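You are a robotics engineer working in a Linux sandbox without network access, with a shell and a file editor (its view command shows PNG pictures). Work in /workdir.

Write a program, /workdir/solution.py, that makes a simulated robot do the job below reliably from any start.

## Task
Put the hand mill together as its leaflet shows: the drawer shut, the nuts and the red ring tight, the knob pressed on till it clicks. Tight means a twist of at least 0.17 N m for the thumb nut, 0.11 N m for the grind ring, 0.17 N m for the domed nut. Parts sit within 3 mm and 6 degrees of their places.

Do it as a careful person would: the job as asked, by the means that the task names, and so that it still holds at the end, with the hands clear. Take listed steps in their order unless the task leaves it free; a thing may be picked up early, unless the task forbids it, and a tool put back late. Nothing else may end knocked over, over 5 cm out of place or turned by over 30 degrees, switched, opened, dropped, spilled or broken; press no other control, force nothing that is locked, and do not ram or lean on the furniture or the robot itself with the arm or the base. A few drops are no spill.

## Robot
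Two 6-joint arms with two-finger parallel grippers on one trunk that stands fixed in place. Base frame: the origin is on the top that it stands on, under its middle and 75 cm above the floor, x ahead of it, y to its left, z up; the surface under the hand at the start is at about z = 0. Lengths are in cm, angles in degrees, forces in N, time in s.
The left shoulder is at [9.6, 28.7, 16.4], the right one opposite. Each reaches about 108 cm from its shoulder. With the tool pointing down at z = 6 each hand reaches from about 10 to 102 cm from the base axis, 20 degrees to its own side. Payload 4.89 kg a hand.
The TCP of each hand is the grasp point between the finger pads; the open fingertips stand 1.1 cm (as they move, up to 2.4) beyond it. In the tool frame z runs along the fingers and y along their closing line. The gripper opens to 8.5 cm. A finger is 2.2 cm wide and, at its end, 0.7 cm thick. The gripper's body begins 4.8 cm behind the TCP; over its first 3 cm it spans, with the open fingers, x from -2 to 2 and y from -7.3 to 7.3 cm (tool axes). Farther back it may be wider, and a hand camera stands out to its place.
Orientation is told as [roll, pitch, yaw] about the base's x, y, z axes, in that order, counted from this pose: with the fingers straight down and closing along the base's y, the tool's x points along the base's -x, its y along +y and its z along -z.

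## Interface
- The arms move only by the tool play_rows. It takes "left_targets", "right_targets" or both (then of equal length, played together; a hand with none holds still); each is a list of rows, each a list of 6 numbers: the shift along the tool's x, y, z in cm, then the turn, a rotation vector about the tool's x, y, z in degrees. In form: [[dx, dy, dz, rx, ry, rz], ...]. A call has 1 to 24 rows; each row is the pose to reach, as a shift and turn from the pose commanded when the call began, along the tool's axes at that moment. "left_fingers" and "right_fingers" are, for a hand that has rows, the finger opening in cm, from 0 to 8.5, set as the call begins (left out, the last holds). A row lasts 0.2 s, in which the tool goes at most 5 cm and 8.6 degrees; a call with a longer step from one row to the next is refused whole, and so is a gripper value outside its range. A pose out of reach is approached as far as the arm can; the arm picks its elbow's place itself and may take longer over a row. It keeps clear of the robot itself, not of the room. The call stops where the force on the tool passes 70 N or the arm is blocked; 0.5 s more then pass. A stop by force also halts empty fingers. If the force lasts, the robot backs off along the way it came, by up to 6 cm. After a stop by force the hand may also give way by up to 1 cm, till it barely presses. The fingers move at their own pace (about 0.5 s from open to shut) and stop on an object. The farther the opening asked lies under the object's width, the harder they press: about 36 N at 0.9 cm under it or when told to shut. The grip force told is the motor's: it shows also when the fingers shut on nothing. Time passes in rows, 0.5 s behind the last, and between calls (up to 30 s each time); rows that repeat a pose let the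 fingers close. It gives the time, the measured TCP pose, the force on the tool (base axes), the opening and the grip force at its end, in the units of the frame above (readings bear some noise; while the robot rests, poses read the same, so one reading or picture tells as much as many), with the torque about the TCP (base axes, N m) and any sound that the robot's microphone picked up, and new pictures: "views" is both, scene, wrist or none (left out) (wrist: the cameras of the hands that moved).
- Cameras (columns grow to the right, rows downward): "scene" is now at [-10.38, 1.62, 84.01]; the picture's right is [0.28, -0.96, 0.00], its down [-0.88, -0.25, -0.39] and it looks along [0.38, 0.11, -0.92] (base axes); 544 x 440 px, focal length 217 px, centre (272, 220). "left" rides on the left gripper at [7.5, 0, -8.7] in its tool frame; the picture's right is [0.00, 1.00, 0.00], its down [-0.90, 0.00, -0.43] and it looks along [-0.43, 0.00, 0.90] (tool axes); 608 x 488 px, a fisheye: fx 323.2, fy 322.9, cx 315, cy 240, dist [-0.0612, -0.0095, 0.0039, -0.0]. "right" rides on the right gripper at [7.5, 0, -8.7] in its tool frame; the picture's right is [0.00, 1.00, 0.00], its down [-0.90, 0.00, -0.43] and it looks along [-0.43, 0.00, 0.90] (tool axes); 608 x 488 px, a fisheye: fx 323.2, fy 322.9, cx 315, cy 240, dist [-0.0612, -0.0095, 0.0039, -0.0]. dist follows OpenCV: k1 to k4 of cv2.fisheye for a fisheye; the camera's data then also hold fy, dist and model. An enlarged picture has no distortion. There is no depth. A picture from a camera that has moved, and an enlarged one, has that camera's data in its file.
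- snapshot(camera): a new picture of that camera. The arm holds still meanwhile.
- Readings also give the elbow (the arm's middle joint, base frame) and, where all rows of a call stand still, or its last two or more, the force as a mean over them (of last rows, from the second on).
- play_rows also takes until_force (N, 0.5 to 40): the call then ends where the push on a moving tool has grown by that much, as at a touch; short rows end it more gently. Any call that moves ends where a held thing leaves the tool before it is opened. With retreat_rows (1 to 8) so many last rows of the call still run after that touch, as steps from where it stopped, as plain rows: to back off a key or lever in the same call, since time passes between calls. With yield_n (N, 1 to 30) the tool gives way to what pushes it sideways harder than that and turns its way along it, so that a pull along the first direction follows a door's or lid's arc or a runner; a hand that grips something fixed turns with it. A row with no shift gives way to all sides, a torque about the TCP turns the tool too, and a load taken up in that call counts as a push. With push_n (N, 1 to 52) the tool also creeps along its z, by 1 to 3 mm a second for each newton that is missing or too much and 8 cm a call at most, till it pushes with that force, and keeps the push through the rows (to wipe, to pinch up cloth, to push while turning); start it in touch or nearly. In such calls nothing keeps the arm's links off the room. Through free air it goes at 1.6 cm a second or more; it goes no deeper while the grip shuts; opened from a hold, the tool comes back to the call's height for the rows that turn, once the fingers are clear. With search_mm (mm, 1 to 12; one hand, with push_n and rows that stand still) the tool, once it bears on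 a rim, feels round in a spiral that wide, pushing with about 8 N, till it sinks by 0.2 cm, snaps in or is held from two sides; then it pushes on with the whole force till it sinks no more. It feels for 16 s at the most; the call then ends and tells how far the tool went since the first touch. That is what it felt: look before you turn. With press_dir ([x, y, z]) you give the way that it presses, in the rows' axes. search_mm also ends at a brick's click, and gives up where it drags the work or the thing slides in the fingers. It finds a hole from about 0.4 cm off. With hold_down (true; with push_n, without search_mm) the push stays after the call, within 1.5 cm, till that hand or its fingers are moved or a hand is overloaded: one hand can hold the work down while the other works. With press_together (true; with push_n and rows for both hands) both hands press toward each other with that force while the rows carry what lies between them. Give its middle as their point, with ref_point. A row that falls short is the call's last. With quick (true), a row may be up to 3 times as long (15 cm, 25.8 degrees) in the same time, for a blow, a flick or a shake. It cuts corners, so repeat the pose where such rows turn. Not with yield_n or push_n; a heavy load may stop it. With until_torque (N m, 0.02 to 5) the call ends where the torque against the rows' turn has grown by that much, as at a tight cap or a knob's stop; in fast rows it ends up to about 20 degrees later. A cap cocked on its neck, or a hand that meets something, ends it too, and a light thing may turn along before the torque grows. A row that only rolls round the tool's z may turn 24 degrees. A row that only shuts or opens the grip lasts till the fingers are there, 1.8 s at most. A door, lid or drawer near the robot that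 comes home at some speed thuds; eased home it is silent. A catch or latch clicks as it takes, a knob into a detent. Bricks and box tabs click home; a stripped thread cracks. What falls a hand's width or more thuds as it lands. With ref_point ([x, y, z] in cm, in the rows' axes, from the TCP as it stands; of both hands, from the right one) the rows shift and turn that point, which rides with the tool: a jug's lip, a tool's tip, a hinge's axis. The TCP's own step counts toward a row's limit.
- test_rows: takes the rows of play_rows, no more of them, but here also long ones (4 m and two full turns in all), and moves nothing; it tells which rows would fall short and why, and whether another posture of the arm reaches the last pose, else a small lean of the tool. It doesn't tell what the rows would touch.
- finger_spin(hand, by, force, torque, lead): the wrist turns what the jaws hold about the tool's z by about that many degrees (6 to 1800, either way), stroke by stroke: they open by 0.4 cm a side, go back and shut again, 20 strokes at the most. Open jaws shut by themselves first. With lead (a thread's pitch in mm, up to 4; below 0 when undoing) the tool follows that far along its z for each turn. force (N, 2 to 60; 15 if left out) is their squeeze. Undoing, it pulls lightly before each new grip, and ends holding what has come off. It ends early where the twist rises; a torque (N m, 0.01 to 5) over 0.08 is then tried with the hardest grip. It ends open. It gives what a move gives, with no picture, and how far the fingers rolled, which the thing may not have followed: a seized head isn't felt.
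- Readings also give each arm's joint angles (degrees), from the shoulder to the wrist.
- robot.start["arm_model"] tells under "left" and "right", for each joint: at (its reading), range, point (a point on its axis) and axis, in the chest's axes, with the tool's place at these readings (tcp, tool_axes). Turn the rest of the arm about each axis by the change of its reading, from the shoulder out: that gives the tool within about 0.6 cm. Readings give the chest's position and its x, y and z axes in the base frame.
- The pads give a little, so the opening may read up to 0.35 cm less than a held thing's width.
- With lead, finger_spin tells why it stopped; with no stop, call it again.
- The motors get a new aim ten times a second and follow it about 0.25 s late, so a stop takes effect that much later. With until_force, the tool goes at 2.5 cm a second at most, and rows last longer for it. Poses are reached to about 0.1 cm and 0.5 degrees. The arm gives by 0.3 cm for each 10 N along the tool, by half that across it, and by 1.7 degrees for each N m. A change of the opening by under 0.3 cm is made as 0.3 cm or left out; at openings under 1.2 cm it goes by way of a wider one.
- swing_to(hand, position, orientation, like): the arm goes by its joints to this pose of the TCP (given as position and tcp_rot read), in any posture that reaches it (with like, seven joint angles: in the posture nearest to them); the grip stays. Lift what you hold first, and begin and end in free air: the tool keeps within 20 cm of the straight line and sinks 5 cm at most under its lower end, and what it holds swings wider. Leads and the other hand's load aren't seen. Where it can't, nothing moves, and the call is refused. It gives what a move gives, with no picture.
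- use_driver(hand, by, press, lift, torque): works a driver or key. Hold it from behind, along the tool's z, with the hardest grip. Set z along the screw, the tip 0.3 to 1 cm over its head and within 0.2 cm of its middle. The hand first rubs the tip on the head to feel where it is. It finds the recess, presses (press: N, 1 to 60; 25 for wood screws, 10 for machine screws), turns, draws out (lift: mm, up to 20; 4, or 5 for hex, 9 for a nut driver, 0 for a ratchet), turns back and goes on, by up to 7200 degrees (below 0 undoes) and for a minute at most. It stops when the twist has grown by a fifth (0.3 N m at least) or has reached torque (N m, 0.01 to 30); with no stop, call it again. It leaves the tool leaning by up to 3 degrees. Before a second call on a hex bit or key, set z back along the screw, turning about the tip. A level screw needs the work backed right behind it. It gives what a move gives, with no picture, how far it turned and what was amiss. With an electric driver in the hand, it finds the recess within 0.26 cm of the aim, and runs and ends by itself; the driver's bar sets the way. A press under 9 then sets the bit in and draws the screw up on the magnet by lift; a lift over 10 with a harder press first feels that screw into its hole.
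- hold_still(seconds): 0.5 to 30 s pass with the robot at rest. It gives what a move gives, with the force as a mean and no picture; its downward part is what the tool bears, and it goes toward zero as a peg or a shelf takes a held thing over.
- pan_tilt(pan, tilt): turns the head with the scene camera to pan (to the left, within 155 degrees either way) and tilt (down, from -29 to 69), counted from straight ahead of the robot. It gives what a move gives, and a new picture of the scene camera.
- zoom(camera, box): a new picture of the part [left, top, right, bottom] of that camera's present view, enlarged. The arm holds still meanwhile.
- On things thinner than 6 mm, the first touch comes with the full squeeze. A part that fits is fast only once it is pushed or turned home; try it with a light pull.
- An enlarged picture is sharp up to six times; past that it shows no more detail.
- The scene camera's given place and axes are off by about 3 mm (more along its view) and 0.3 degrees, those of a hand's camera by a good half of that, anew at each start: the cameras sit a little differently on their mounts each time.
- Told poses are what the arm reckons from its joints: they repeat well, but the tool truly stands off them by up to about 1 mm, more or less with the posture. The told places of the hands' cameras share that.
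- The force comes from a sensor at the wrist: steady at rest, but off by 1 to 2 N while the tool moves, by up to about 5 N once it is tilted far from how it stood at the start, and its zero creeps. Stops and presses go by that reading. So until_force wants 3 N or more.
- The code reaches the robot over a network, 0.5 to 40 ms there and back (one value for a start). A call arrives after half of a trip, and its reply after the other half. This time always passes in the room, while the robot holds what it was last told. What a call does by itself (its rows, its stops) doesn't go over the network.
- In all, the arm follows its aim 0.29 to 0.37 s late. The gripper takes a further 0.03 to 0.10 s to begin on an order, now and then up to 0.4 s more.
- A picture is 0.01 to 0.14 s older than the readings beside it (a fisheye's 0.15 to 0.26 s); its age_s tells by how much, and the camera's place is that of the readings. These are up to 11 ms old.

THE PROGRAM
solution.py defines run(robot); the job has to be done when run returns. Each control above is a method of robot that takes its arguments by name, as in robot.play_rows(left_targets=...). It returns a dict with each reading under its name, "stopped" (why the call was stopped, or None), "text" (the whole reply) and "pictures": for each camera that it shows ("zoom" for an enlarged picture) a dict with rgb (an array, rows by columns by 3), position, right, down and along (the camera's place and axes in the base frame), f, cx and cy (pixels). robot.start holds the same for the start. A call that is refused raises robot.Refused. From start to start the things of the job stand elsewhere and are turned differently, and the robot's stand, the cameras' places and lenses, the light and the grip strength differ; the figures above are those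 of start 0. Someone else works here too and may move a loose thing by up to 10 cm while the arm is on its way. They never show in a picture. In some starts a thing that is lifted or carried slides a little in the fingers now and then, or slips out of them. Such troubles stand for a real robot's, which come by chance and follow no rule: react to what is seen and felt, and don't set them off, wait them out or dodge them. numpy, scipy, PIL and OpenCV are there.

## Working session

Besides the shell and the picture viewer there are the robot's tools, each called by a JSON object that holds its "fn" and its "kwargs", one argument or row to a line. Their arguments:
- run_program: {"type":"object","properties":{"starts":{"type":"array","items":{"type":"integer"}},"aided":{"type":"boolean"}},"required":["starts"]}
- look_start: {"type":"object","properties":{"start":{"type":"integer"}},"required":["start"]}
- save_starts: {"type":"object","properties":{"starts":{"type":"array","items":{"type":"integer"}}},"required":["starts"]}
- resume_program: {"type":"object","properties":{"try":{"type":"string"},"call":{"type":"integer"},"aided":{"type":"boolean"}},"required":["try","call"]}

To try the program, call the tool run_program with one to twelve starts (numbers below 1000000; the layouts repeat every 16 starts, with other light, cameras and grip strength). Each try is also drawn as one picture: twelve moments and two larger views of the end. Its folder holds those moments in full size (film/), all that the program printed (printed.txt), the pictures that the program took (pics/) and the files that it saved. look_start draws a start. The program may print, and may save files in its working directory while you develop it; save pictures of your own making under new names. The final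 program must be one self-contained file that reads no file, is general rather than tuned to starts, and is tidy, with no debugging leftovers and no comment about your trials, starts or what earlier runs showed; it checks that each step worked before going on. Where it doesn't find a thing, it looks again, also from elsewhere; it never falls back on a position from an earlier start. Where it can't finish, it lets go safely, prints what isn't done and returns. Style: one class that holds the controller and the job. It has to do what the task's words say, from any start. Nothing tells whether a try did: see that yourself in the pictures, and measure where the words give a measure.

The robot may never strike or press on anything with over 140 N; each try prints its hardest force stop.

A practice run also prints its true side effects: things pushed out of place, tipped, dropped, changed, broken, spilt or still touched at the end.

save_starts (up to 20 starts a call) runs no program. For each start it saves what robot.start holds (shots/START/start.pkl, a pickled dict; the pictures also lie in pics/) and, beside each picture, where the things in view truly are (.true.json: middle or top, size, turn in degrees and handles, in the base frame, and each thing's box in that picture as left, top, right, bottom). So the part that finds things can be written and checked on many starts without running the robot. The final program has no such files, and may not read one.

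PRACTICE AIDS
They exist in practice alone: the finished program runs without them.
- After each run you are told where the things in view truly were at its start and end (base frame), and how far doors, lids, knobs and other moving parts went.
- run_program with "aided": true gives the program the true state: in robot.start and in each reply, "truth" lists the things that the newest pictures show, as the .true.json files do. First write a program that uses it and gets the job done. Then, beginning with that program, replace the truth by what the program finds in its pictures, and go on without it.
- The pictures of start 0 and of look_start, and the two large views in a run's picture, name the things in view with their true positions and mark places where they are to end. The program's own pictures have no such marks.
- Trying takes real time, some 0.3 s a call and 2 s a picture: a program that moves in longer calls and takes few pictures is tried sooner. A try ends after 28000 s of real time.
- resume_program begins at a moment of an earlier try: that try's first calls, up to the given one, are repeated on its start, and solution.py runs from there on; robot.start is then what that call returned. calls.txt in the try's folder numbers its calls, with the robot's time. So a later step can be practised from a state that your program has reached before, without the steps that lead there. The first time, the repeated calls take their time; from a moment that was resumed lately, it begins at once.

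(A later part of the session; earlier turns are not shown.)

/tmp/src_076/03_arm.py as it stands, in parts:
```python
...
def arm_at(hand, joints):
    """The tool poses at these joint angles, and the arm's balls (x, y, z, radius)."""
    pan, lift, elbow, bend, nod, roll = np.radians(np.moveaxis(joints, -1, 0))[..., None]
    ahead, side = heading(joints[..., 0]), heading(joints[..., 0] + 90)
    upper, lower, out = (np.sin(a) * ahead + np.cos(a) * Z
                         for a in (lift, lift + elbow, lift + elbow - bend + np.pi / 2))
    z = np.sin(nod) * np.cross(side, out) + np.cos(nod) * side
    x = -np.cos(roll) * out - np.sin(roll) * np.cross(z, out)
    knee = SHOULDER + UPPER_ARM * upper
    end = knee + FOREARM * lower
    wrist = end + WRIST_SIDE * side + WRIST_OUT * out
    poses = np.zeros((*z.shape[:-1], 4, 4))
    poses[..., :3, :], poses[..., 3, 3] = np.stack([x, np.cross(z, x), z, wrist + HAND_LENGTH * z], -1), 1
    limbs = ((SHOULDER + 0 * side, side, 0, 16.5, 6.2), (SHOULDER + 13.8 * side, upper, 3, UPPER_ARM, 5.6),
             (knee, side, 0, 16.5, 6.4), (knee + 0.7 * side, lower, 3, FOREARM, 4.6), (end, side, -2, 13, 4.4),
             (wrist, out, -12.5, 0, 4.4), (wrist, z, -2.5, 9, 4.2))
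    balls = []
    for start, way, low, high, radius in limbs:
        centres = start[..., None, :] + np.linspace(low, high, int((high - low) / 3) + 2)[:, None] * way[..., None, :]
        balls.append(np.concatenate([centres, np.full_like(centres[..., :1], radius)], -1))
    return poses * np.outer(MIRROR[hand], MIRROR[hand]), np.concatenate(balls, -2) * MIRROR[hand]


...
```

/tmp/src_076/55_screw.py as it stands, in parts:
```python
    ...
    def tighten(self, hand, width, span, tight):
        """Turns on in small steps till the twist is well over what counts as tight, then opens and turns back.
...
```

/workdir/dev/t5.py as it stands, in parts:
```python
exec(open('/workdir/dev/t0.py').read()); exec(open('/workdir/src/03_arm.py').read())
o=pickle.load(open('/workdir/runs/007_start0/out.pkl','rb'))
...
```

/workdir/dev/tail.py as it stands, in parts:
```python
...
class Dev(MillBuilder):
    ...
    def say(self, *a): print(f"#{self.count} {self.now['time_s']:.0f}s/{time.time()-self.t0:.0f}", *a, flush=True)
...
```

View /workdir/runs/078_start4009/film.png

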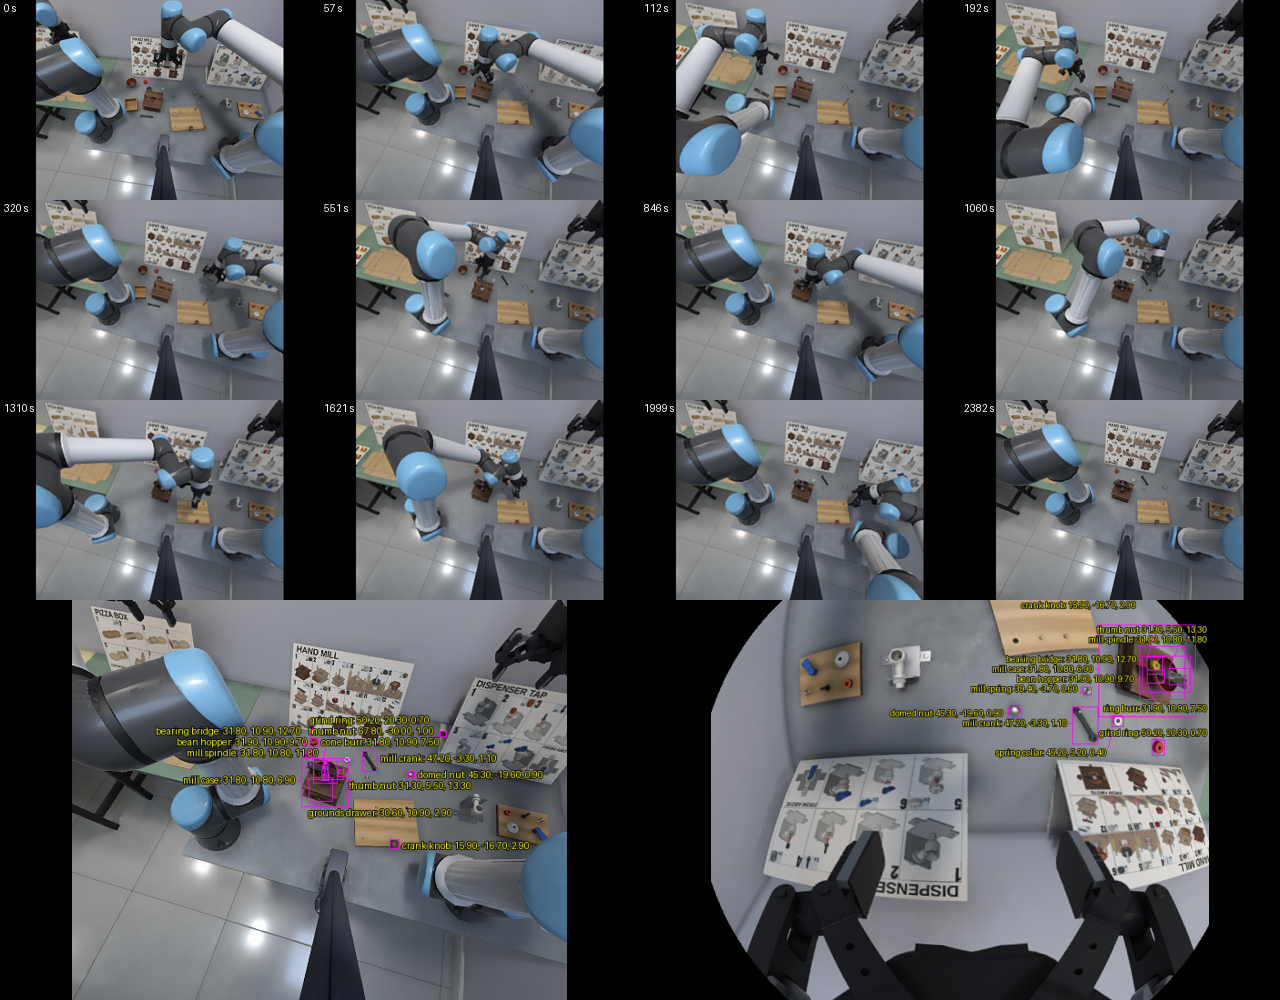

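```bash
cd /workdir
sed -n 116,207p src/30_survey.py; grep -n "left the tool" runs/078_start4009/calls.txt | head; wc -l runs/078_start4009/calls.txt
```

```text
            del self.things[thing.name]

    def look_round(self, points, near, without=()):
        """Pictures of the points from three sides."""
        views = []
        for _ in range(3):
            views += filter(None, [self.look(points, near, without, views)])
        return views

    def carve(self, places, views):
        """Points of the unknown things on these places: columns, as high as every view has edges all round them."""
        space = places[:, None] + np.outer(np.arange(0.7, 12, 0.7), Z)
        filled, looks = np.ones(space.shape[:2], bool), 0
        for view in views:
            grey = np.log(view.rgb.mean(-1, dtype=np.float32) + 8)
            edges = np.abs(cv2.GaussianBlur(grey, (0, 0), 1.2) - cv2.GaussianBlur(grey, (0, 0), 2.3))
            edges = (edges > 6 * np.median(edges)) * cv2.resize(self.open_map(view, None, None), grey.shape[::-1])
            scale = view.f[0] / np.linalg.norm(view.pose[:3, 3] - places.mean(0))
            near = cv2.distanceTransform(1 - edges, cv2.DIST_L2, 3) < 2.8 * scale
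            depth = cv2.distanceTransform(near.astype(np.uint8), cv2.DIST_L2, 3) / scale
            seen = self.in_sight(view, space.reshape(-1, 3), []).reshape(filled.shape)
            filled, looks = filled & (~seen | (sample(depth, project(view, space)) > 2.3)), looks + seen
        return space[np.logical_and.accumulate(filled & (looks > 1), 1)]

    def survey_neighbour(self, thing):
        """If the part has strayed to the neighbour's work, looks what stands there."""
        edge = self.things["board"].pose[1, 3] - 17
        if thing.pose[1, 3] < edge:
            places = grid_round((self.foot() - 18, edge - 9), (16, 10), 0.7)
            self.clutter = self.carve(places, self.look_round(places[::23] + 3 * Z, 36))
            self.keep("clutter", [], clutter=self.clutter)

    def search_seat(self, name, place):
        """Looks whether the part is in its stand still, or has fallen into its place on the mill."""
        stand = self.things["board"].pose @ SPINDLE_STAND
        if name == "spindle" and np.linalg.norm(stand[:2, 3] - place) < 2:
            self.find(name, [stand])
        if name in PLACES and np.linalg.norm((self.things["case"].pose @ self.seats(name)[0])[:2, 3] - place) < 4:
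            self.sits(name, 0.52)

    def loose_parts(self, place, reach):
        """The parts that lie on the table and come within this reach of the place, the nearest first."""
        gaps = {name: np.linalg.norm(carry(thing.pose, thing.form.cloud)[:, :2] - place, axis=1).min()
                for name, thing in self.things.items() if name in CLARITY and not thing.fitted and thing.grip is None}
        return [self.things[name] for name in sorted(gaps, key=gaps.get) if gaps[name] < reach]

    def search_round(self, name, place):
        """Searches round the place, where the board and other parts may have been moved as well."""
        views = self.look_round(grid_round(place, 14.5, 4.8) + Z, 36)
        self.keep("round " + name, views, name=name, middle=place, truth=getattr(self, "truth", None))
        give, reaches = (0.3, 0.3, 0.02, 0.1, 0.1, 2), (0.8, 0.5, 0.3, 0.2)
        for thing in (self.things["board"], *self.loose_parts(place, 12)):
            pose, share = self.fit(thing.form, thing.pose, views, give, reaches, self.screens(thing.name))
            self.say("still there", thing.name, show(pose), f"{share:.2f}")
            if thing.name == "board" and share > 0.6:
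                thing.pose = flat(pose)
            elif thing.name != "board" and share < 0.33:
                self.forget(thing)
                self.search_views(thing.name, views, place)
                self.things.setdefault(thing.name, thing)
        self.search_views(name, views, place)

    def search_views(self, name, views, place):
        """Searches these views of the place, where a large part may also have come to lean on others."""
        guesses = self.candidates(name, views, [place], 18.5)
        if SHAPES[kind_of(name)].size > 3:
            for score, pose in self.tumbled(name, views, (*place, 7), (14, 14, 7))[:1]:
                self.say("tumbled", name, show(pose), score / CLARITY[name], self.nearest_truth(kind_of(name), pose))
                guesses.insert(0 if score > 0.45 * CLARITY[name] else 2, pose)
        self.find(name, guesses)

    def search_tops(self, name, place):
        """Looks whether the part has fallen onto the case or into the loose drawer, if they are near the place."""
        tops = [self.things[top] for top in ("case", "drawer") if top in self.things and not self.things[top].fitted]
        for top in sorted(tops, key=lambda top: np.linalg.norm(top.pose[:2, 3] - place)):
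            if name not in self.things and np.linalg.norm(top.pose[:2, 3] - place) < 25:
                span = top.form.corners[:, 0].max()
                points = carry(top.pose, grid_round((0, 0), span, span / 2) + TOPS[top.name] * Z)
                views = self.look_round(points, 25, [top.name])
                self.find(name, self.candidates(name, views, [top.pose[:2, 3]], span + 1.6, top.name))

    def located(self, name):
        """The part; if it is not known, it is searched for, first where it was last seen."""
        for search in (self.search_seat, self.search_round, self.search_tops):
            if name not in self.things and name in self.last_seen:
                search(name, self.last_seen[name])
        if name not in self.things:
            self.search_table()
        if name not in self.things:
            raise RuntimeError(f"the {name} is nowhere to be seen")
        return self.things[name]

934 runs/078_start4009/calls.txt
```

```bash
cd /workdir; ls runs/078_start4009 | head; sed -n '1,3p' runs/078_start4009/calls.txt | cut -c1-250; grep -n -i "stop\|left the" runs/078_start4009/calls.txt | cut -c1-260 | head -30
```

```text
calls.txt
film
film.png
pics
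printed.txt
solution.py
1 1.9 s play_rows
2 4.9 s play_rows
3 6.0 s pan_tilt
```

View /workdir/runs/078_start4014/film.png

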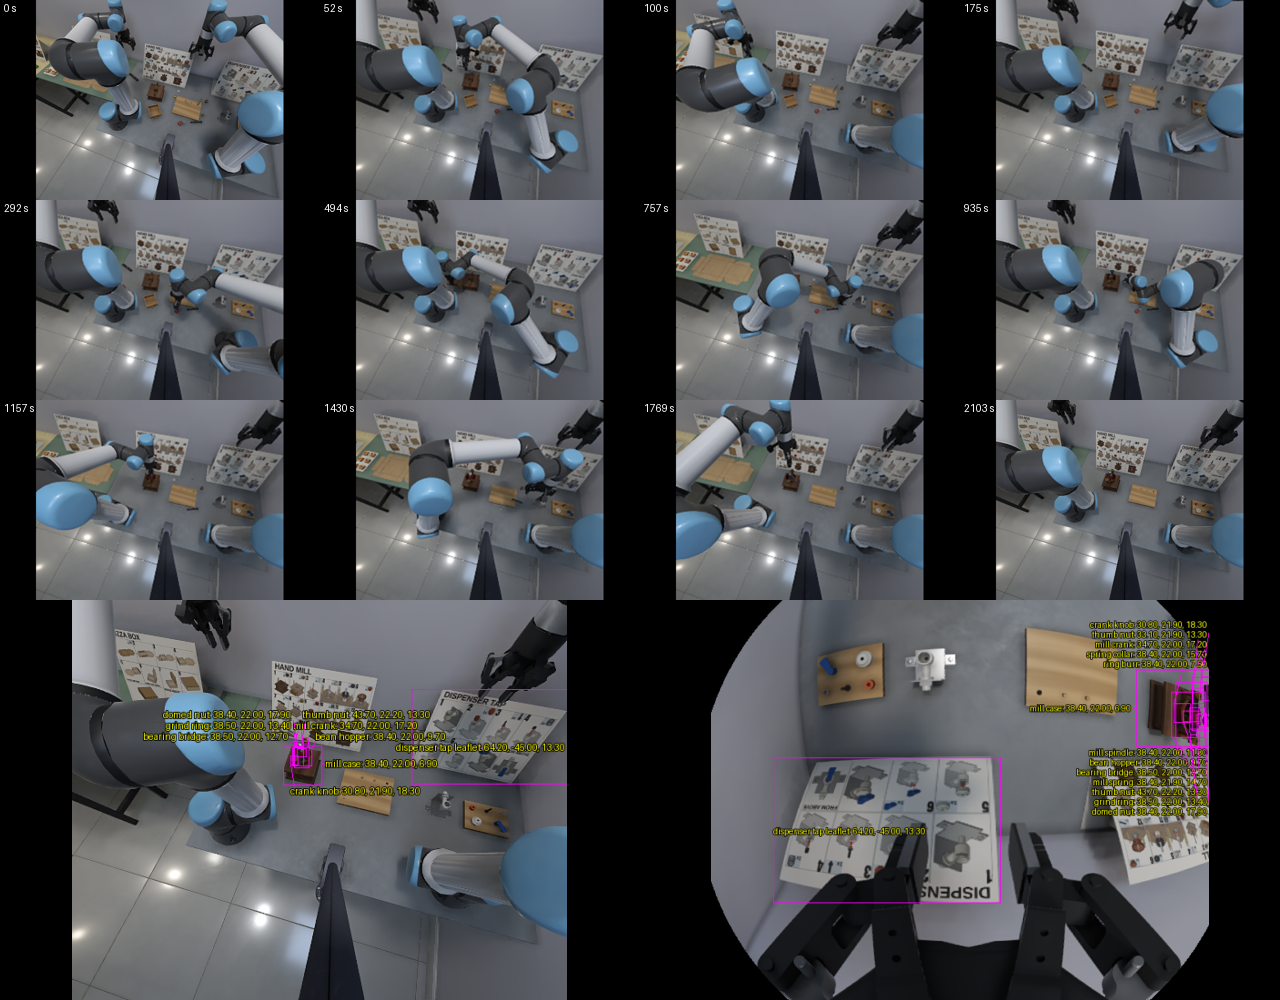

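```bash
cd /workdir; cat src/40_grip.py
```

```text
    # ---------------------------------------------------------------- taking hold
    def station(self, hand, poses, width, opening, obstacles, others, limit):
        """The best of these tool poses to come straight down to, and its cost, if that is under the limit.
        The open hand has to clear the obstacles, or after several failures at most graze them,
        and the fingers should not shut on the others."""
        joints = joints_for(hand, poses)
        costs = np.nan_to_num(strain(joints) + np.abs(joints[:, 5] - self.joints(hand)[5]) / 900, nan=np.inf)
        order = [k for k in np.argsort(costs) if costs[k] < limit]
        shut = frame((0, 0, fingertip(width) - fingertip(opening)))
        best, arm, least = None, self.parked[OTHER[hand]].balls, 0.11 - 0.06 * max(self.failures - 2, 0)
        rooms = self.room(hand, joints_for(hand, poses[order] @ shut), opening, obstacles, None, arm)
        for k, room in zip(order, rooms):
            if room > least and costs[k] < limit:
                above = [shifted(poses[k], up * Z) for up in (0.6, 1.3, 2.2, 3.5, 5, 6.5, 8, 10, 12.5)]
                room = self.room(hand, joints_for(hand, above), opening, obstacles, None, arm).min()
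                beside = self.room(hand, joints[[k]], width, others)[0]
                cost = costs[k] + 4 * max(0.45 - room, 0) + 10 * max(0.1 - beside, 0)
                if room > least and cost < limit:
                    best, limit = poses[k], cost
        return best, np.inf if best is None else limit

    def plan(self, thing, goals, steepest=180, hands=HANDS, worst=MAKESHIFT):
        """A grip that serves both to take the thing and to set it down at one of the goals, or None."""
        starts, options = thing.pose @ likenesses(thing.kind), []
        for grip in grips_of(thing.kind):
            if abs(grip.lean) <= steepest and grip.cost < worst:
                ends = [(poses @ grip.pose) for poses in (starts, goals)]
                ends = [poses[poses[:, 2, 2] < (-0.45 if grip.cost < MAKESHIFT else -0.05)] for poses in ends]
                ends = [poses[(placed(poses, gripper_balls(round(grip.width, 1))[::3]) @ [0, 0, 1, -1]).min(1) > 0.1]
                        for poses in ends]
                if all(len(poses) for poses in ends):
                    slant = sum(angle(poses[:, :3, 2], -Z).min() for poses in ends)
                    options.append((grip.cost + slant / 70 + self.whim(), grip, ends))
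        obstacles = self.obstacles(), self.obstacles([thing.name])
        distaste = {hand: crossing(hand, thing.pose[:3, 3]) + 2 * self.whim() for hand in hands}
        best, lowest = None, np.inf
        for least, grip, ends in sorted(options, key=lambda option: option[0]):
            for hand, play in itertools.product(hands, (1.5, 0.7)):
                cost, found = least + (play < 1) * 0.7 + distaste[hand], {}
                openings = min(grip.width + play, 8.5), min(grip.width + 0.7, 8.5)
                for end in (0, 1) if len(starts) < len(goals) else (1, 0):
                    if cost < lowest:
                        found[end], more = self.station(hand, ends[end], grip.width, openings[end], obstacles[end],
                                                        obstacles[1], lowest - cost)
                        cost += more
                if cost < lowest:
                    best, lowest = Record(hand=hand, grip=grip, take=found[0], put=found[1], opening=openings[0]), cost
            if least > lowest - 0.4:
                break
        return best

    def grasp(self, thing, plan):
        """Takes hold of the thing after a last look at it. Returns the hand."""
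        hand, grip = plan.hand, plan.grip
        self.park(OTHER[hand])
        self.travel(hand, shifted(plan.take, 6.5 * Z), plan.opening)
        view = self.picture(hand, carry(thing.pose, thing.form.corners))
        give = (0.3, 0.3, 0.02, 0.1, 0.1, 0 if thing.kind in BANDS else 2)
        pose, share = self.fit(thing.form, thing.pose, [view], give, (0.3, 0.15, 0.08, 0.06), self.screens(thing.name))
        self.trace("last look", thing, [view], pose, share)
        goal, thing.pose = pose @ inverse(thing.pose) @ plan.take, pose
        trouble = "is not where it was"
        if share > 0.25:
            self.glide(hand, shifted(goal, (min(thing.form.size, 2.0) + 1.0) * Z), 0.5, until_force=9)
            trouble = "was met too early"
            if not (self.glide(hand, goal, 0.4, until_force=9) and gap(self.tool(hand), goal)[0] > 0.25):
                self.set_fingers(hand, 0)
                off = abs(self.opening(hand) - grip.width + 0.05)
                trouble = "was missed" if off > min(0.35, grip.width / 2) else None
        if trouble:
            self.forget(thing)
            raise RuntimeError(f"the {thing.name} {trouble}")
        thing.grip, thing.pinch, thing.width = inverse(grip.pose), grip.point, self.opening(hand)
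        thing.home = goal @ thing.grip
        thing.grip[:3, 3] += (carry(inverse(self.tool(hand)) @ goal, carry(thing.grip, grip.point))
                              - carry(thing.grip, grip.point)) * [1, 0, 1]
        self.load[hand], thing.fitted = thing, False
        return hand

    def take(self, thing, plan):
        """Grasps the thing and lifts it straight up, as far as there is room."""
        hand = self.grasp(thing, plan)
        heights = (1.5, 2.7) if thing.name == "case" else (1.5, 2.7, 4, 5.2, 6.5)
        shaft = [shifted(self.aim[hand], up * Z) for up in heights]
        room = self.room(hand, joints_for(hand, shaft, slack=4), thing.width, self.obstacles(), self.carried(hand),
                         self.body(OTHER[hand]))
        top = shaft[np.cumprod(room > min(room[0], 0.3) - 0.1).sum() - 1]
        self.way_out[hand] = top[:3, 3]
        if self.play(hand, [*line(self.aim[hand], shaft[0], 0.5), *line(shaft[0], top, 1.5), top]):
            raise RuntimeError(f"the {thing.name} did not come up")
        self.check_hold(hand)

    def holds(self, hand):
        return self.load[hand] is not None and self.opening(hand) > self.load[hand].width / 2

    def check_hold(self, hand):
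        """Looks how the thing sits in the fingers."""
        thing = self.load[hand]
        view = self.picture(hand, carry(self.tool(hand) @ thing.grip, thing.form.corners))
        pose, share = self.fit_load(thing, view)
        self.trace("in hand", thing, [view], pose, share, view.tool @ thing.grip, view.tool)
        least = 0.5 if thing.kind in ("drawer", "hopper", "bridge", "crank") else 0.2
        if share < least or self.opening(hand) < thing.width - 0.3:
            raise RuntimeError(f"the {thing.name} has slipped")
        thing.grip = inverse(view.tool) @ pose

    def fit_load(self, thing, view):
        """The pose of a held thing, which may have slid or swung between the pads, and the share of its edges seen."""
        form, start, axes, large = thing.form, view.tool @ thing.grip, view.tool[:3, :3], thing.form.size > 3
        give = (0.2, 0.02, 0.05, 0.1, 3 if large else 0.3, 0 if thing.kind in BANDS else 0.5)
        if thing.kind in ("case", "drawer"):
            give = (0.2, 0.1, 0.1, 3, 3, 2)
        pose, share = self.fit(form, start, [view], give, (0.3, 0.2, 0.1, 0.06, 0.05), (), axes, thing.pinch)
        swings = range(-14, 15, 2) if large else [0]
        poses = [turned(start, swing * axes[:, 1], carry(start, thing.pinch)) for swing in swings]
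        slides = grid_round((0, 0), 1.5 if thing.kind == "hopper" else (0.6, 0.4 * large), 0.08) @ axes.T[[0, 2, 1]]
        rough, = self.likeliest(form, poses, [view], (), 0.03, slides)
        slid = self.fit(form, rough, [view], give, (0.1, 0.06, 0.05), (), axes, thing.pinch)
        return slid if slid[1] > share + 0.1 else (pose, share)

    def let_go(self, hand, play=0.7):
        thing = self.load[hand]
        thing.pose, thing.grip, self.load[hand] = self.tool(hand) @ thing.grip, None, None
        self.set_fingers(hand, self.opening(hand) + play)

    def lower(self, hand, goal):
        """Takes the held part down through the goal till it meets something. Returns how far it stays above it."""
        thing = self.load[hand]
        for force in (4, 5, 6):
            self.glide(hand, shifted(goal, -0.9 * Z) @ inverse(thing.grip), 0.2, until_force=force)
            self.call("hold_still", seconds=0.5)
            if not self.holds(hand):
                raise RuntimeError(f"the {thing.name} has slipped")
            left = (self.tool(hand) @ thing.grip)[2, 3] - goal[2, 3]
            self.brief(hand, f"lowered {thing.name} {left:.2f}")
            if left < 0.2:
                break
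        return left

    def set_down(self, hand, pose):
        """Sets the hand's load on the table at about this pose, lets go and draws back, out of its way if it tips."""
        self.travel(hand, shifted(pose, 1.5 * Z) @ inverse(self.load[hand].grip))
        self.lower(hand, pose)
        self.let_go(hand)
        if 30 < tilt_of(pose) < 80:
            self.nudge(hand, -4 * self.aim[hand][:3, 2], 1.0)
        self.nudge(hand, 6 * Z, 1.5)
        self.way_out[hand] = None

    # ---------------------------------------------------------------- setting parts aside
    def standing(self, without):
        """The ground plan of the mast and of all else that stands on the table, as points."""
        points = np.vstack([self.obstacles(without).data, MAST[0, :3] + 6 * heading(np.arange(0, 360, 15))])
        return np.unique((points[points[:, 2] < 15] * [1, 1, 0] / 0.7).round(), axis=0) * 0.7

    def work_places(self, step):
        """Points of the table within easy reach, clear of the arms' shoulders."""
        places = grid_round((self.foot() - 18, self.things["board"].pose[1, 3] + 18), (18, 32), step)
        return places[(np.linalg.norm(places[:, None, :2] - BASES[:, :2], axis=-1).min(1) > 30) & (places[:, 0] > 15)]

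    def free_places(self, thing, count):
        """Five handy places for a part, spread over so many of the best."""
        places = self.work_places(2.0)
        free = np.minimum(cKDTree(self.standing([thing.name])).query(places)[0], bay_gaps(self.bay, places).min(0))
        costs = (np.linalg.norm(places - thing.pose[:3, 3], axis=1) / 12 + np.abs(places[:, 0] - 35) / 8
                 - 2 * np.minimum(free - thing.form.size, 4))
        return thinned(places[np.argsort(costs)[:count]], 5)[0]

    def plan_aside(self, thing):
        """A plan that sets a part upright on a free, handy place. As a step toward that it may lay the part
        on its side, or just carry it there as it lies."""
        tilted = tilt_of(thing.pose) > 5
        places = self.free_places(thing, 25 if tilted else 12)

        def goals(tilts, places=places, yaws=range(0, 360, 20)):
            return np.array([resting(thing.kind, *way) for way in itertools.product(tilts, yaws, places)])

        def righting(thing):
            axes = [Y] if thing.kind in BANDS else [X, -X, Y, -Y]
            tilts = (91.8,) if thing.kind == "spindle" else (0, 20) if thing.kind in BANDS else (0, 20, 45, 62)
            plans = (self.plan(thing, goals(np.unique(np.multiply(tilt, axes), axis=0)), worst=np.inf)
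                     for tilt in (tilts if tilted else tilts[:1]))
            return next(filter(None, plans), None)
        if (plan := righting(thing)) or not tilted:
            return plan
        if thing.kind in BANDS and tilt_of(thing.pose) > 70:
            for place, yaw in itertools.product(places, range(0, 360, 45)):
                side = goals([90 * Y], [place], [yaw])
                if (plan := self.plan(thing, side)) and righting(new_thing(thing.name, side[0])):
                    return plan
        tilt = tilt_of(thing.pose) * Y if thing.kind in BANDS else turn_of(thing.pose)
        return self.plan(thing, goals([tilt]), worst=np.inf)

    def shift(self, thing, plan):
        """Carries a thing to another place on the table, and sees how it has come to stand."""
        self.say("shift", thing.name, plan.hand, plan.grip.lean, show(plan.take), show(plan.put))
        self.take(thing, plan)
        self.set_down(plan.hand, plan.put @ inverse(plan.grip.pose))
        if thing.name == "case":
            self.find_mill(plan.hand, self.aim[plan.hand], carry(thing.pose, DECK * Z))
        else:
            self.forget(thing)
            self.find(thing.name, [thing.pose])

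    def put_back(self, hand):
        """Sets the hand's load down where it was taken. If that fails, the next try is for a free place."""
        thing = self.load[hand]
        try:
            self.set_down(hand, thing.home)
        except RuntimeError:
            spare = [resting(thing.kind, turn_of(thing.home), yaw, place) @ inverse(thing.grip)
                     for place in self.free_places(thing, 25) for yaw in range(0, 360, 20)]
            others = self.obstacles()
            tool, _ = self.station(hand, np.array(spare), thing.width, thing.width + 0.7, others, others, np.inf)
            thing.home = thing.home if tool is None else tool @ thing.grip
            raise
        self.forget(thing)

    def ready(self, name, planner):
        """The part, and the planner's plan for it. A part that lies tilted or awkwardly is first set aside,
        or else a part that hems it in."""
        for _ in range(5):
            thing = self.located(name)
            self.survey_neighbour(thing)
            if plan := planner(thing):
                return thing, plan
            for part in self.loose_parts(carry(thing.pose, thing.form.middle)[:2], thing.form.size + 2):
                if plan := self.plan_aside(part):
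                    self.shift(part, plan)
                    break
            else:
                self.forget(thing)
                raise RuntimeError(f"there is no way to take the {name}")
        raise RuntimeError(f"there is no way to bring the {name} to the mill")
```

```bash
cd /workdir; cmp solution.py /tmp/final_076.py && echo same; python - <<'E'
import ast,re,collections
src=open('solution.py').read(); t=ast.parse(src)
print('classes',[n.name for n in ast.walk(t) if isinstance(n,ast.ClassDef)])
names=collections.Counter(re.findall(r'\w+',src))
for n in ast.walk(t):
    if isinstance(n,ast.FunctionDef):
        if names[n.name]<2 and n.name not in('run','__init__'): print('unused def',n.name)
        st={x.id for x in ast.walk(n) if isinstance(x,ast.Name) and isinstance(x.ctx,ast.Store)}|{a.arg for a in n.args.args}
        ld={x.id for x in ast.walk(n) if isinstance(x,ast.Name) and isinstance(x.ctx,ast.Load)}
        un=st-ld-{'_','self'}
        if un: print('unused local',n.name,un)
for n in t.body:
    if isinstance(n,ast.Assign):
        for x in ast.walk(n.targets[0]):
            if isinstance(x,ast.Name) and names[x.id]<2: print('unused global',x.id)
    if isinstance(n,(ast.Import,ast.ImportFrom)):
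        for a in n.names:
            if names[(a.asname or a.name).split('.')[0]]<2: print('unused import',a.name)
attrs=collections.Counter(re.findall(r'self\.(\w+)',src))
defs={n.name for n in ast.walk(t) if isinstance(n,ast.FunctionDef)}
print('single attrs',[a for a,c in attrs.items() if c<2 and a not in defs])
E
grep -n -i -E "truth|open\(|pickle|debug|todo|trial|layout|seed|print\(|sleep|\bimport\b" solution.py | cut -c1-150; sed -n 1,22p solution.py
```

```text
same
classes ['MillBuilder']
unused local arm_at {'pan'}
unused local screw {'felt'}
single attrs []
6:import functools
7:import itertools
8:from types import SimpleNamespace as Record
10:import cv2
11:import numpy as np
12:from scipy.spatial import ConvexHull, cKDTree
13:from scipy.spatial.transform import Rotation
2304:                print(f"trying again: {trouble}")
2324:                print(f"Stopped because {trouble}. Not done: {'; '.join(step[0] for step in steps[number:])}.")
2328:            print("The hand mill is put together.")
"""Assembles the hand mill: drawer, spindle, burrs, hopper, bridge, nuts, ring, spring, collar, crank, knob.

Every thing is modelled as a few convex solids. The same solids are matched to the edges in the
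pictures, tell what hides what, and keep the arms clear. Lengths are in cm, angles in degrees.
"""
import functools
import itertools
from types import SimpleNamespace as Record

import cv2
import numpy as np
from scipy.spatial import ConvexHull, cKDTree
from scipy.spatial.transform import Rotation

X, Y, Z = np.eye(3)
HANDS = ("left", "right")
inverse = np.linalg.inv


# ------------------------------------------------------------------ poses and cameras
def unit(v):
    v = np.asarray(v, float)
```

```bash
cd /workdir; cat src/55_screw.py
```

```text
    # ---------------------------------------------------------------- threads
    def roll(self, hand, degrees, step, fingers=None, wait=0, **options):
        """Turns the tool about its own axis, clockwise from above, after the fingers have had so many rows."""
        start, count = self.aim[hand], int(abs(degrees) / step) + 1
        turns = [start @ frame(turn=degrees * (k + 1) / count * Z) for k in range(count)]
        return self.play(hand, [start] * wait + turns, fingers, **options)

    def twist(self, hand):
        return self.now[hand + "_ft_torque"][2]

    def sweep(self, hand, name, other):
        """The widest stroke that the hand can make on a threaded part, with the other arm's balls where they are:
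        the yaw at which it begins and its span; or None."""
        kind, yaws = kind_of(name), np.arange(0, 360, 10)
        place = carry(self.things["case"].pose, (PLACES[name][0], 0, PLACES[name][1] + 0.5 + fingertip(BANDS[kind][1])))
        obstacles, free = self.obstacles([name, "crank"]), True
        for up in (2.5, 0):
            joints = joints_for(hand, [hand_pose(place + up * Z, yaw) for yaw in yaws])
            free &= self.room(hand, joints, BANDS[kind][1] + 0.8, obstacles, None, other) > 0.25
        for half in range(8, 2, -1):
            fits = np.all([np.roll(free, k) for k in range(-half, half + 1)], 0)
            if fits.any():
                return yaws[fits][np.abs(joints[fits, 5]).argmin()] + 10 * half, 20 * half
        return None

    def screw(self, hand, thing, start, span):
        """Runs a part that rests on its thread down to its seat, stroke by stroke, and tightens it."""
        (pitch, tight), (_, seat, above, _) = THREADS[thing.kind], PLACES[thing.name]
        width, height, turned_by = BANDS[thing.kind][1], thing.pose[2, 3], 0
        expected = max(height - seat, 0) / pitch * 360
        first = hand_pose(thing.pose[:3, 3] + (0.5 + fingertip(width)) * Z, start)
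        self.travel(hand, shifted(first, 2.5 * Z), width + 0.8)
        self.glide(hand, first, 0.8)
        while turned_by < expected + 900:
            top = self.aim[hand]
            stopped = self.roll(hand, span, 9 if turned_by + span > expected - 200 else 23, 0, 3, until_torque=0.08)
            if self.opening(hand) < width - 0.4:
                self.forget(thing)
                raise RuntimeError(f"the {thing.name} has left its thread")
            done = turn_of(inverse(top) @ self.aim[hand])[2]
            turned_by += done
            self.brief(hand, f"stroke {turned_by:.0f}")
            self.roll(hand, -done, 23, width + 0.8, 3 if stopped else 2)
            thing.pose[2, 3] = max(height - turned_by / 360 * pitch, seat)
            if stopped and (felt := self.tighten(hand, width, span, tight)):
                self.say("tight", thing.name, turned_by / 360, felt)
                if turned_by < expected - 540:
                    self.undo(hand, thing, span, turned_by + 360)
                    raise RuntimeError(f"the {thing.name} has jammed on its thread")
                thing.pose[2, 3] = seat
                self.back_out(hand)
                return
            if height - thing.pose[2, 3] - (first[2, 3] - self.aim[hand][2, 3]) > 0.1:
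                self.glide(hand, shifted(first, (thing.pose[2, 3] - height) * Z))
        thing.fitted, thing.pose[2, 3] = False, seat + above
        raise RuntimeError(f"the {thing.name} does not take its thread")

    def tighten(self, hand, width, span, tight):
        """Turns on in small steps till the twist is well over what counts as tight, then opens and turns back.
        Returns the greatest twist felt if that was enough."""
        top, zero, felt = self.aim[hand], self.twist(hand), [0.0]
        self.set_fingers(hand, 0)
        while 4 * len(felt) < min(span, 64) and max(felt) < tight + 0.07 and (len(felt) < 7 or max(felt) > 0.05):
            self.roll(hand, 4, 5)
            felt.append(self.twist(hand) - zero)
        self.say("felt", np.array(felt), zero)
        self.roll(hand, -turn_of(inverse(top) @ self.aim[hand])[2], 23, width + 0.8, 4)
        return max(felt) if max(felt) > tight + 0.025 else None

    def undo(self, hand, thing, span, degrees):
        """Unscrews a part, which then lies loose on its thread."""
        for _ in range(int(degrees / span) + 1):
            self.roll(hand, span, 23, BANDS[thing.kind][1] + 0.8, 2)
            self.roll(hand, -span, 12, 0, 3)
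        thing.fitted, thing.pose[2, 3] = False, sum(PLACES[thing.name][1:3])

    def start_thread(self, name, hands):
        """Sets the part on its thread unless it is there, and has one of these hands see where it sits."""
        case, (x, seat, above, entry) = self.things["case"], PLACES[name]
        if not self.located(name).fitted:
            hand = self.bring(name, hands)
            self.leave(hand, seat + above)
            if hand in hands:
                return hand
        hand, thing = hands[0], self.things[name]
        self.park(OTHER[hand])
        start, span = self.sweep(hand, name, self.body(OTHER[hand]))
        tip = carry(case.pose, (x, 0, entry))
        self.find_mill(hand, hand_pose(tip + 5 * Z, start - span / 2), tip)
        thing.pose = case.pose @ frame((x, 0, thing.pose[2, 3]))
        return hand

    def screwing_hands(self, name):
        return [hand for hand in HANDS if self.sweep(hand, name, self.parked[OTHER[hand]].balls)]

    def fasten(self, name):
        """Puts a thumb nut or the ring on and screws it tight."""
        hands = self.screwing_hands(name)
        if not hands:
            raise RuntimeError(f"there is no room to turn the {name}")
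        hand = self.start_thread(name, hands)
        self.screw(hand, self.things[name], *self.sweep(hand, name, self.parked[OTHER[hand]].balls))

    # ---------------------------------------------------------------- the crank, its nut and its knob
    def cages(self, crank_yaw):
        """The ways for one hand to keep the crank from turning, its fingers on both sides of the crank's end,
        while the other turns the domed nut; the roomiest first."""
        case, obstacles, ways = self.things["case"].pose, self.obstacles(["crank", "dome"]), []
        yaw = yaw_of(case) + crank_yaw
        end = carry(case, PLACES["crank"][1] * Z) + 7.6 * heading(yaw)
        for hand, lean in itertools.product(HANDS, (-60, 60, -45, -75, 75, 90, -90)):
            pose = hand_pose(end, yaw + 180 * (lean < 0), lean) @ frame((1.0 - fingertip(2.6)) * Z)
            joints = joints_for(OTHER[hand], [pose, pose @ frame(-5 * Z)])
            if self.room(OTHER[hand], joints, 2.6, obstacles).min() > 0.8 and strain(joints).max() < 1.2:
                arm = np.vstack([placed(pose, gripper_balls(2.6)), arm_at(OTHER[hand], joints[0])[1]])
                if stroke := self.sweep(hand, "dome", arm):
                    cost = strain(joints[0]) + (160 - stroke[1]) / 60 + abs(abs(lean) - 60) / 60 + self.whim()
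                    ways.append(Record(hand=hand, pose=pose, stroke=stroke, cost=cost))
        return sorted(ways, key=lambda way: way.cost)

    def choose_crank_yaw(self):
        """Picks a direction for the crank in which it can be held; over a corner of the case if possible,
        so that the push on the knob does not tip the mill. Returns whether there is one."""
        options = [(way.cost + abs(yaw) / 180 + 1.5 * (yaw % 90 == 0), yaw)
                   for yaw in range(-135, 181, 45) for way in self.cages(yaw)[:1]]
        self.crank_yaw = min(options, default=(0, 0))[1]
        return bool(options)

    def square_spindle(self):
        """Turns the spindle's square to suit the crank, by shutting the fingers on it. Where they meet
        its corners, they try from another side."""
        case = self.things["case"]
        for hand in sorted(HANDS, key=self.is_parked):
            place = carry(case.pose, (PLACES["spindle"][1] + 11.05 + fingertip(0.7)) * Z)
            poses = np.array([hand_pose(place, yaw_of(case.pose) + self.crank_yaw + yaw) for yaw in range(0, 360, 90)])
            pose, _ = self.station(hand, poses, 0.7, 2.0, self.obstacles(["collar"]), self.obstacles(PLACES), np.inf)
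            if pose is not None:
                self.park(OTHER[hand])
                pose = inverse(case.pose) @ pose
                self.find_mill(hand, shifted(case.pose @ pose, 5 * Z), carry(case.pose, SPINDLE_TIP * Z))
                self.travel(hand, shifted(case.pose @ pose, 3 * Z), 2.0)
                self.glide(hand, case.pose @ pose, 1.0)
                for turn in (0, 30, -30, 45):
                    self.roll(hand, turn, 15)
                    self.roll(hand, -turn, 8, 0.45, 5)
                    flats = 0.62 < self.opening(hand) < 0.78
                    self.brief(hand, "square")
                    self.set_fingers(hand, 2.0)
                    if flats:
                        self.back_out(hand)
                        return
        raise RuntimeError("the spindle's square cannot be set")

    def fit_crank(self):
        if not self.located("crank").fitted:
            self.choose_crank_yaw()
            self.say("crank yaw", self.crank_yaw)
            self.square_spindle()
            self.put_on("crank")

    def fasten_dome(self):
        """Screws the domed nut tight while the other hand keeps the crank from turning."""
        ways = self.cages(self.crank_yaw)
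        if not ways:
            raise RuntimeError("there is no room to hold the crank")
        hand = self.start_thread("dome", [ways[0].hand])
        holder, dome = OTHER[hand], self.things["dome"]
        self.find_crank(hand)
        self.park(hand)
        for way in self.cages(self.crank_yaw):
            if way.hand == hand and self.travel(holder, way.pose @ frame(-5 * Z), 2.6, needed=False):
                if self.glide(holder, way.pose, 1.0, until_force=8):
                    raise RuntimeError("the fingers met the crank")
                self.screw(hand, dome, *way.stroke)
                self.park(hand)
                self.back_out(holder)
                self.park(holder)
                return
        raise RuntimeError("the other hand does not get to the crank")

    def press(self, hand, most):
        """Presses the held knob till it clicks or the force is reached, and eases off. As the crank sags
        under the push, the hand leans with it, so that the knob does not bind on its pin."""
        start, zero = self.aim[hand], self.force(hand)[2]
        knob = start @ self.load[hand].grip
        self.glide(hand, turned(start, 7 * self.things["crank"].pose[:3, 1], carry(knob, 0.6 * Z)), 0.2)
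        for _ in range(30):
            self.brief(hand, "press")
            if self.clicked or self.force(hand)[2] - zero > most:
                break
            self.nudge(hand, -0.12 * Z)
        self.glide(hand, shifted(start, (PLACES["knob"][1] - 0.4 - knob[2, 3]) * Z), 0.2)

    def press_knob(self):
        """Sets the knob on the crank's pin and presses till it clicks. Once it is on the pin it is not lifted,
        as it might take the mill along."""
        self.clicked = False
        if self.located("knob").fitted:
            hand = self.grasp(*self.ready("knob", self.plan_seat))
        else:
            hand = self.bring("knob")
        self.press(hand, 28 + 3 * self.failures)
        self.leave(hand, PLACES["knob"][1])
        if not self.clicked:
            raise RuntimeError("the knob does not click")

    def turn_crank(self):
        """Turns the crank by its knob to lie along the bridge, as the leaflet draws it."""
        case, crank, knob = (self.things[name] for name in ("case", "crank", "knob"))
        width, obstacles = BANDS["knob"][1] + 0.35, self.obstacles(["crank", "knob"])

        def arc(side):
            yaws = np.linspace(self.crank_yaw, -np.sign(self.crank_yaw) * 1.3, int(abs(self.crank_yaw) / 6) + 2)
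            places = carry(case.pose, CRANK_ARM * heading(yaws) + (18.2 + fingertip(width)) * Z)
            return [hand_pose(place, yaw_of(case.pose) + yaw + side) for place, yaw in zip(places, yaws)]
        for hand, side in itertools.product(sorted(HANDS, key=self.is_parked), (0, 180)):
            joints = joints_for(hand, arc(side))
            room = self.room(hand, joints, width, obstacles, None, self.parked[OTHER[hand]].balls)
            if room.min() > 0.5 and np.ptp(joints[:, 5]) < 200:
                self.park(OTHER[hand])
                self.travel(hand, shifted(arc(side)[0], 3.5 * Z), width + 1.2)
                self.glide(hand, arc(side)[0], 0.8, until_force=8)
                self.set_fingers(hand, width)
                self.play(hand, [*arc(side), arc(side)[-1]])
                self.set_fingers(hand, width + 1.2)
                self.nudge(hand, 5 * Z, 1.5)
                for thing in (crank, knob):
                    thing.pose = turned(thing.pose, -self.crank_yaw * Z, case.pose[:3, 3])
                self.crank_yaw, self.way_out[hand] = 0, None
                return
```

```bash
cd /workdir; python - <<'E'
def sub(p,a,b):
    s=open(p).read(); assert s.count(a)==1,a; open(p,'w').write(s.replace(a,b))
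sub('src/55_screw.py',"if stopped and (felt := self.tighten(hand, width, span, tight)):","if stopped and self.tighten(hand, width, span, tight):")
sub('src/55_screw.py','self.say("tight", thing.name, turned_by / 360, felt)','self.say("tight", thing.name, turned_by / 360)')
sub('src/55_screw.py',"Returns the greatest twist felt if that was enough.","Returns whether the twist felt was enough.")
sub('src/55_screw.py',"return max(felt) if max(felt) > tight + 0.025 else None","return max(felt) > tight + 0.025")
sub('src/03_arm.py',"    pan, lift, elbow, bend, nod, roll = np.radians(np.moveaxis(joints, -1, 0))[..., None]","    _, lift, elbow, bend, nod, roll = np.radians(np.moveaxis(joints, -1, 0))[..., None]")
E
cat dev/build.sh; dev/build.sh dev/e8.py; python -c "import ast;ast.parse(open('solution.py').read())"; rm -rf /tmp/src_079; cp -r src /tmp/src_079
```

```text
#!/bin/bash
# dev/build.sh exp.py : development build with the given run script
cd /workdir; cat src/[0-8]*.py dev/tail.py $1 > solution.py; python -c "import ast;ast.parse(open('solution.py').read())"
```

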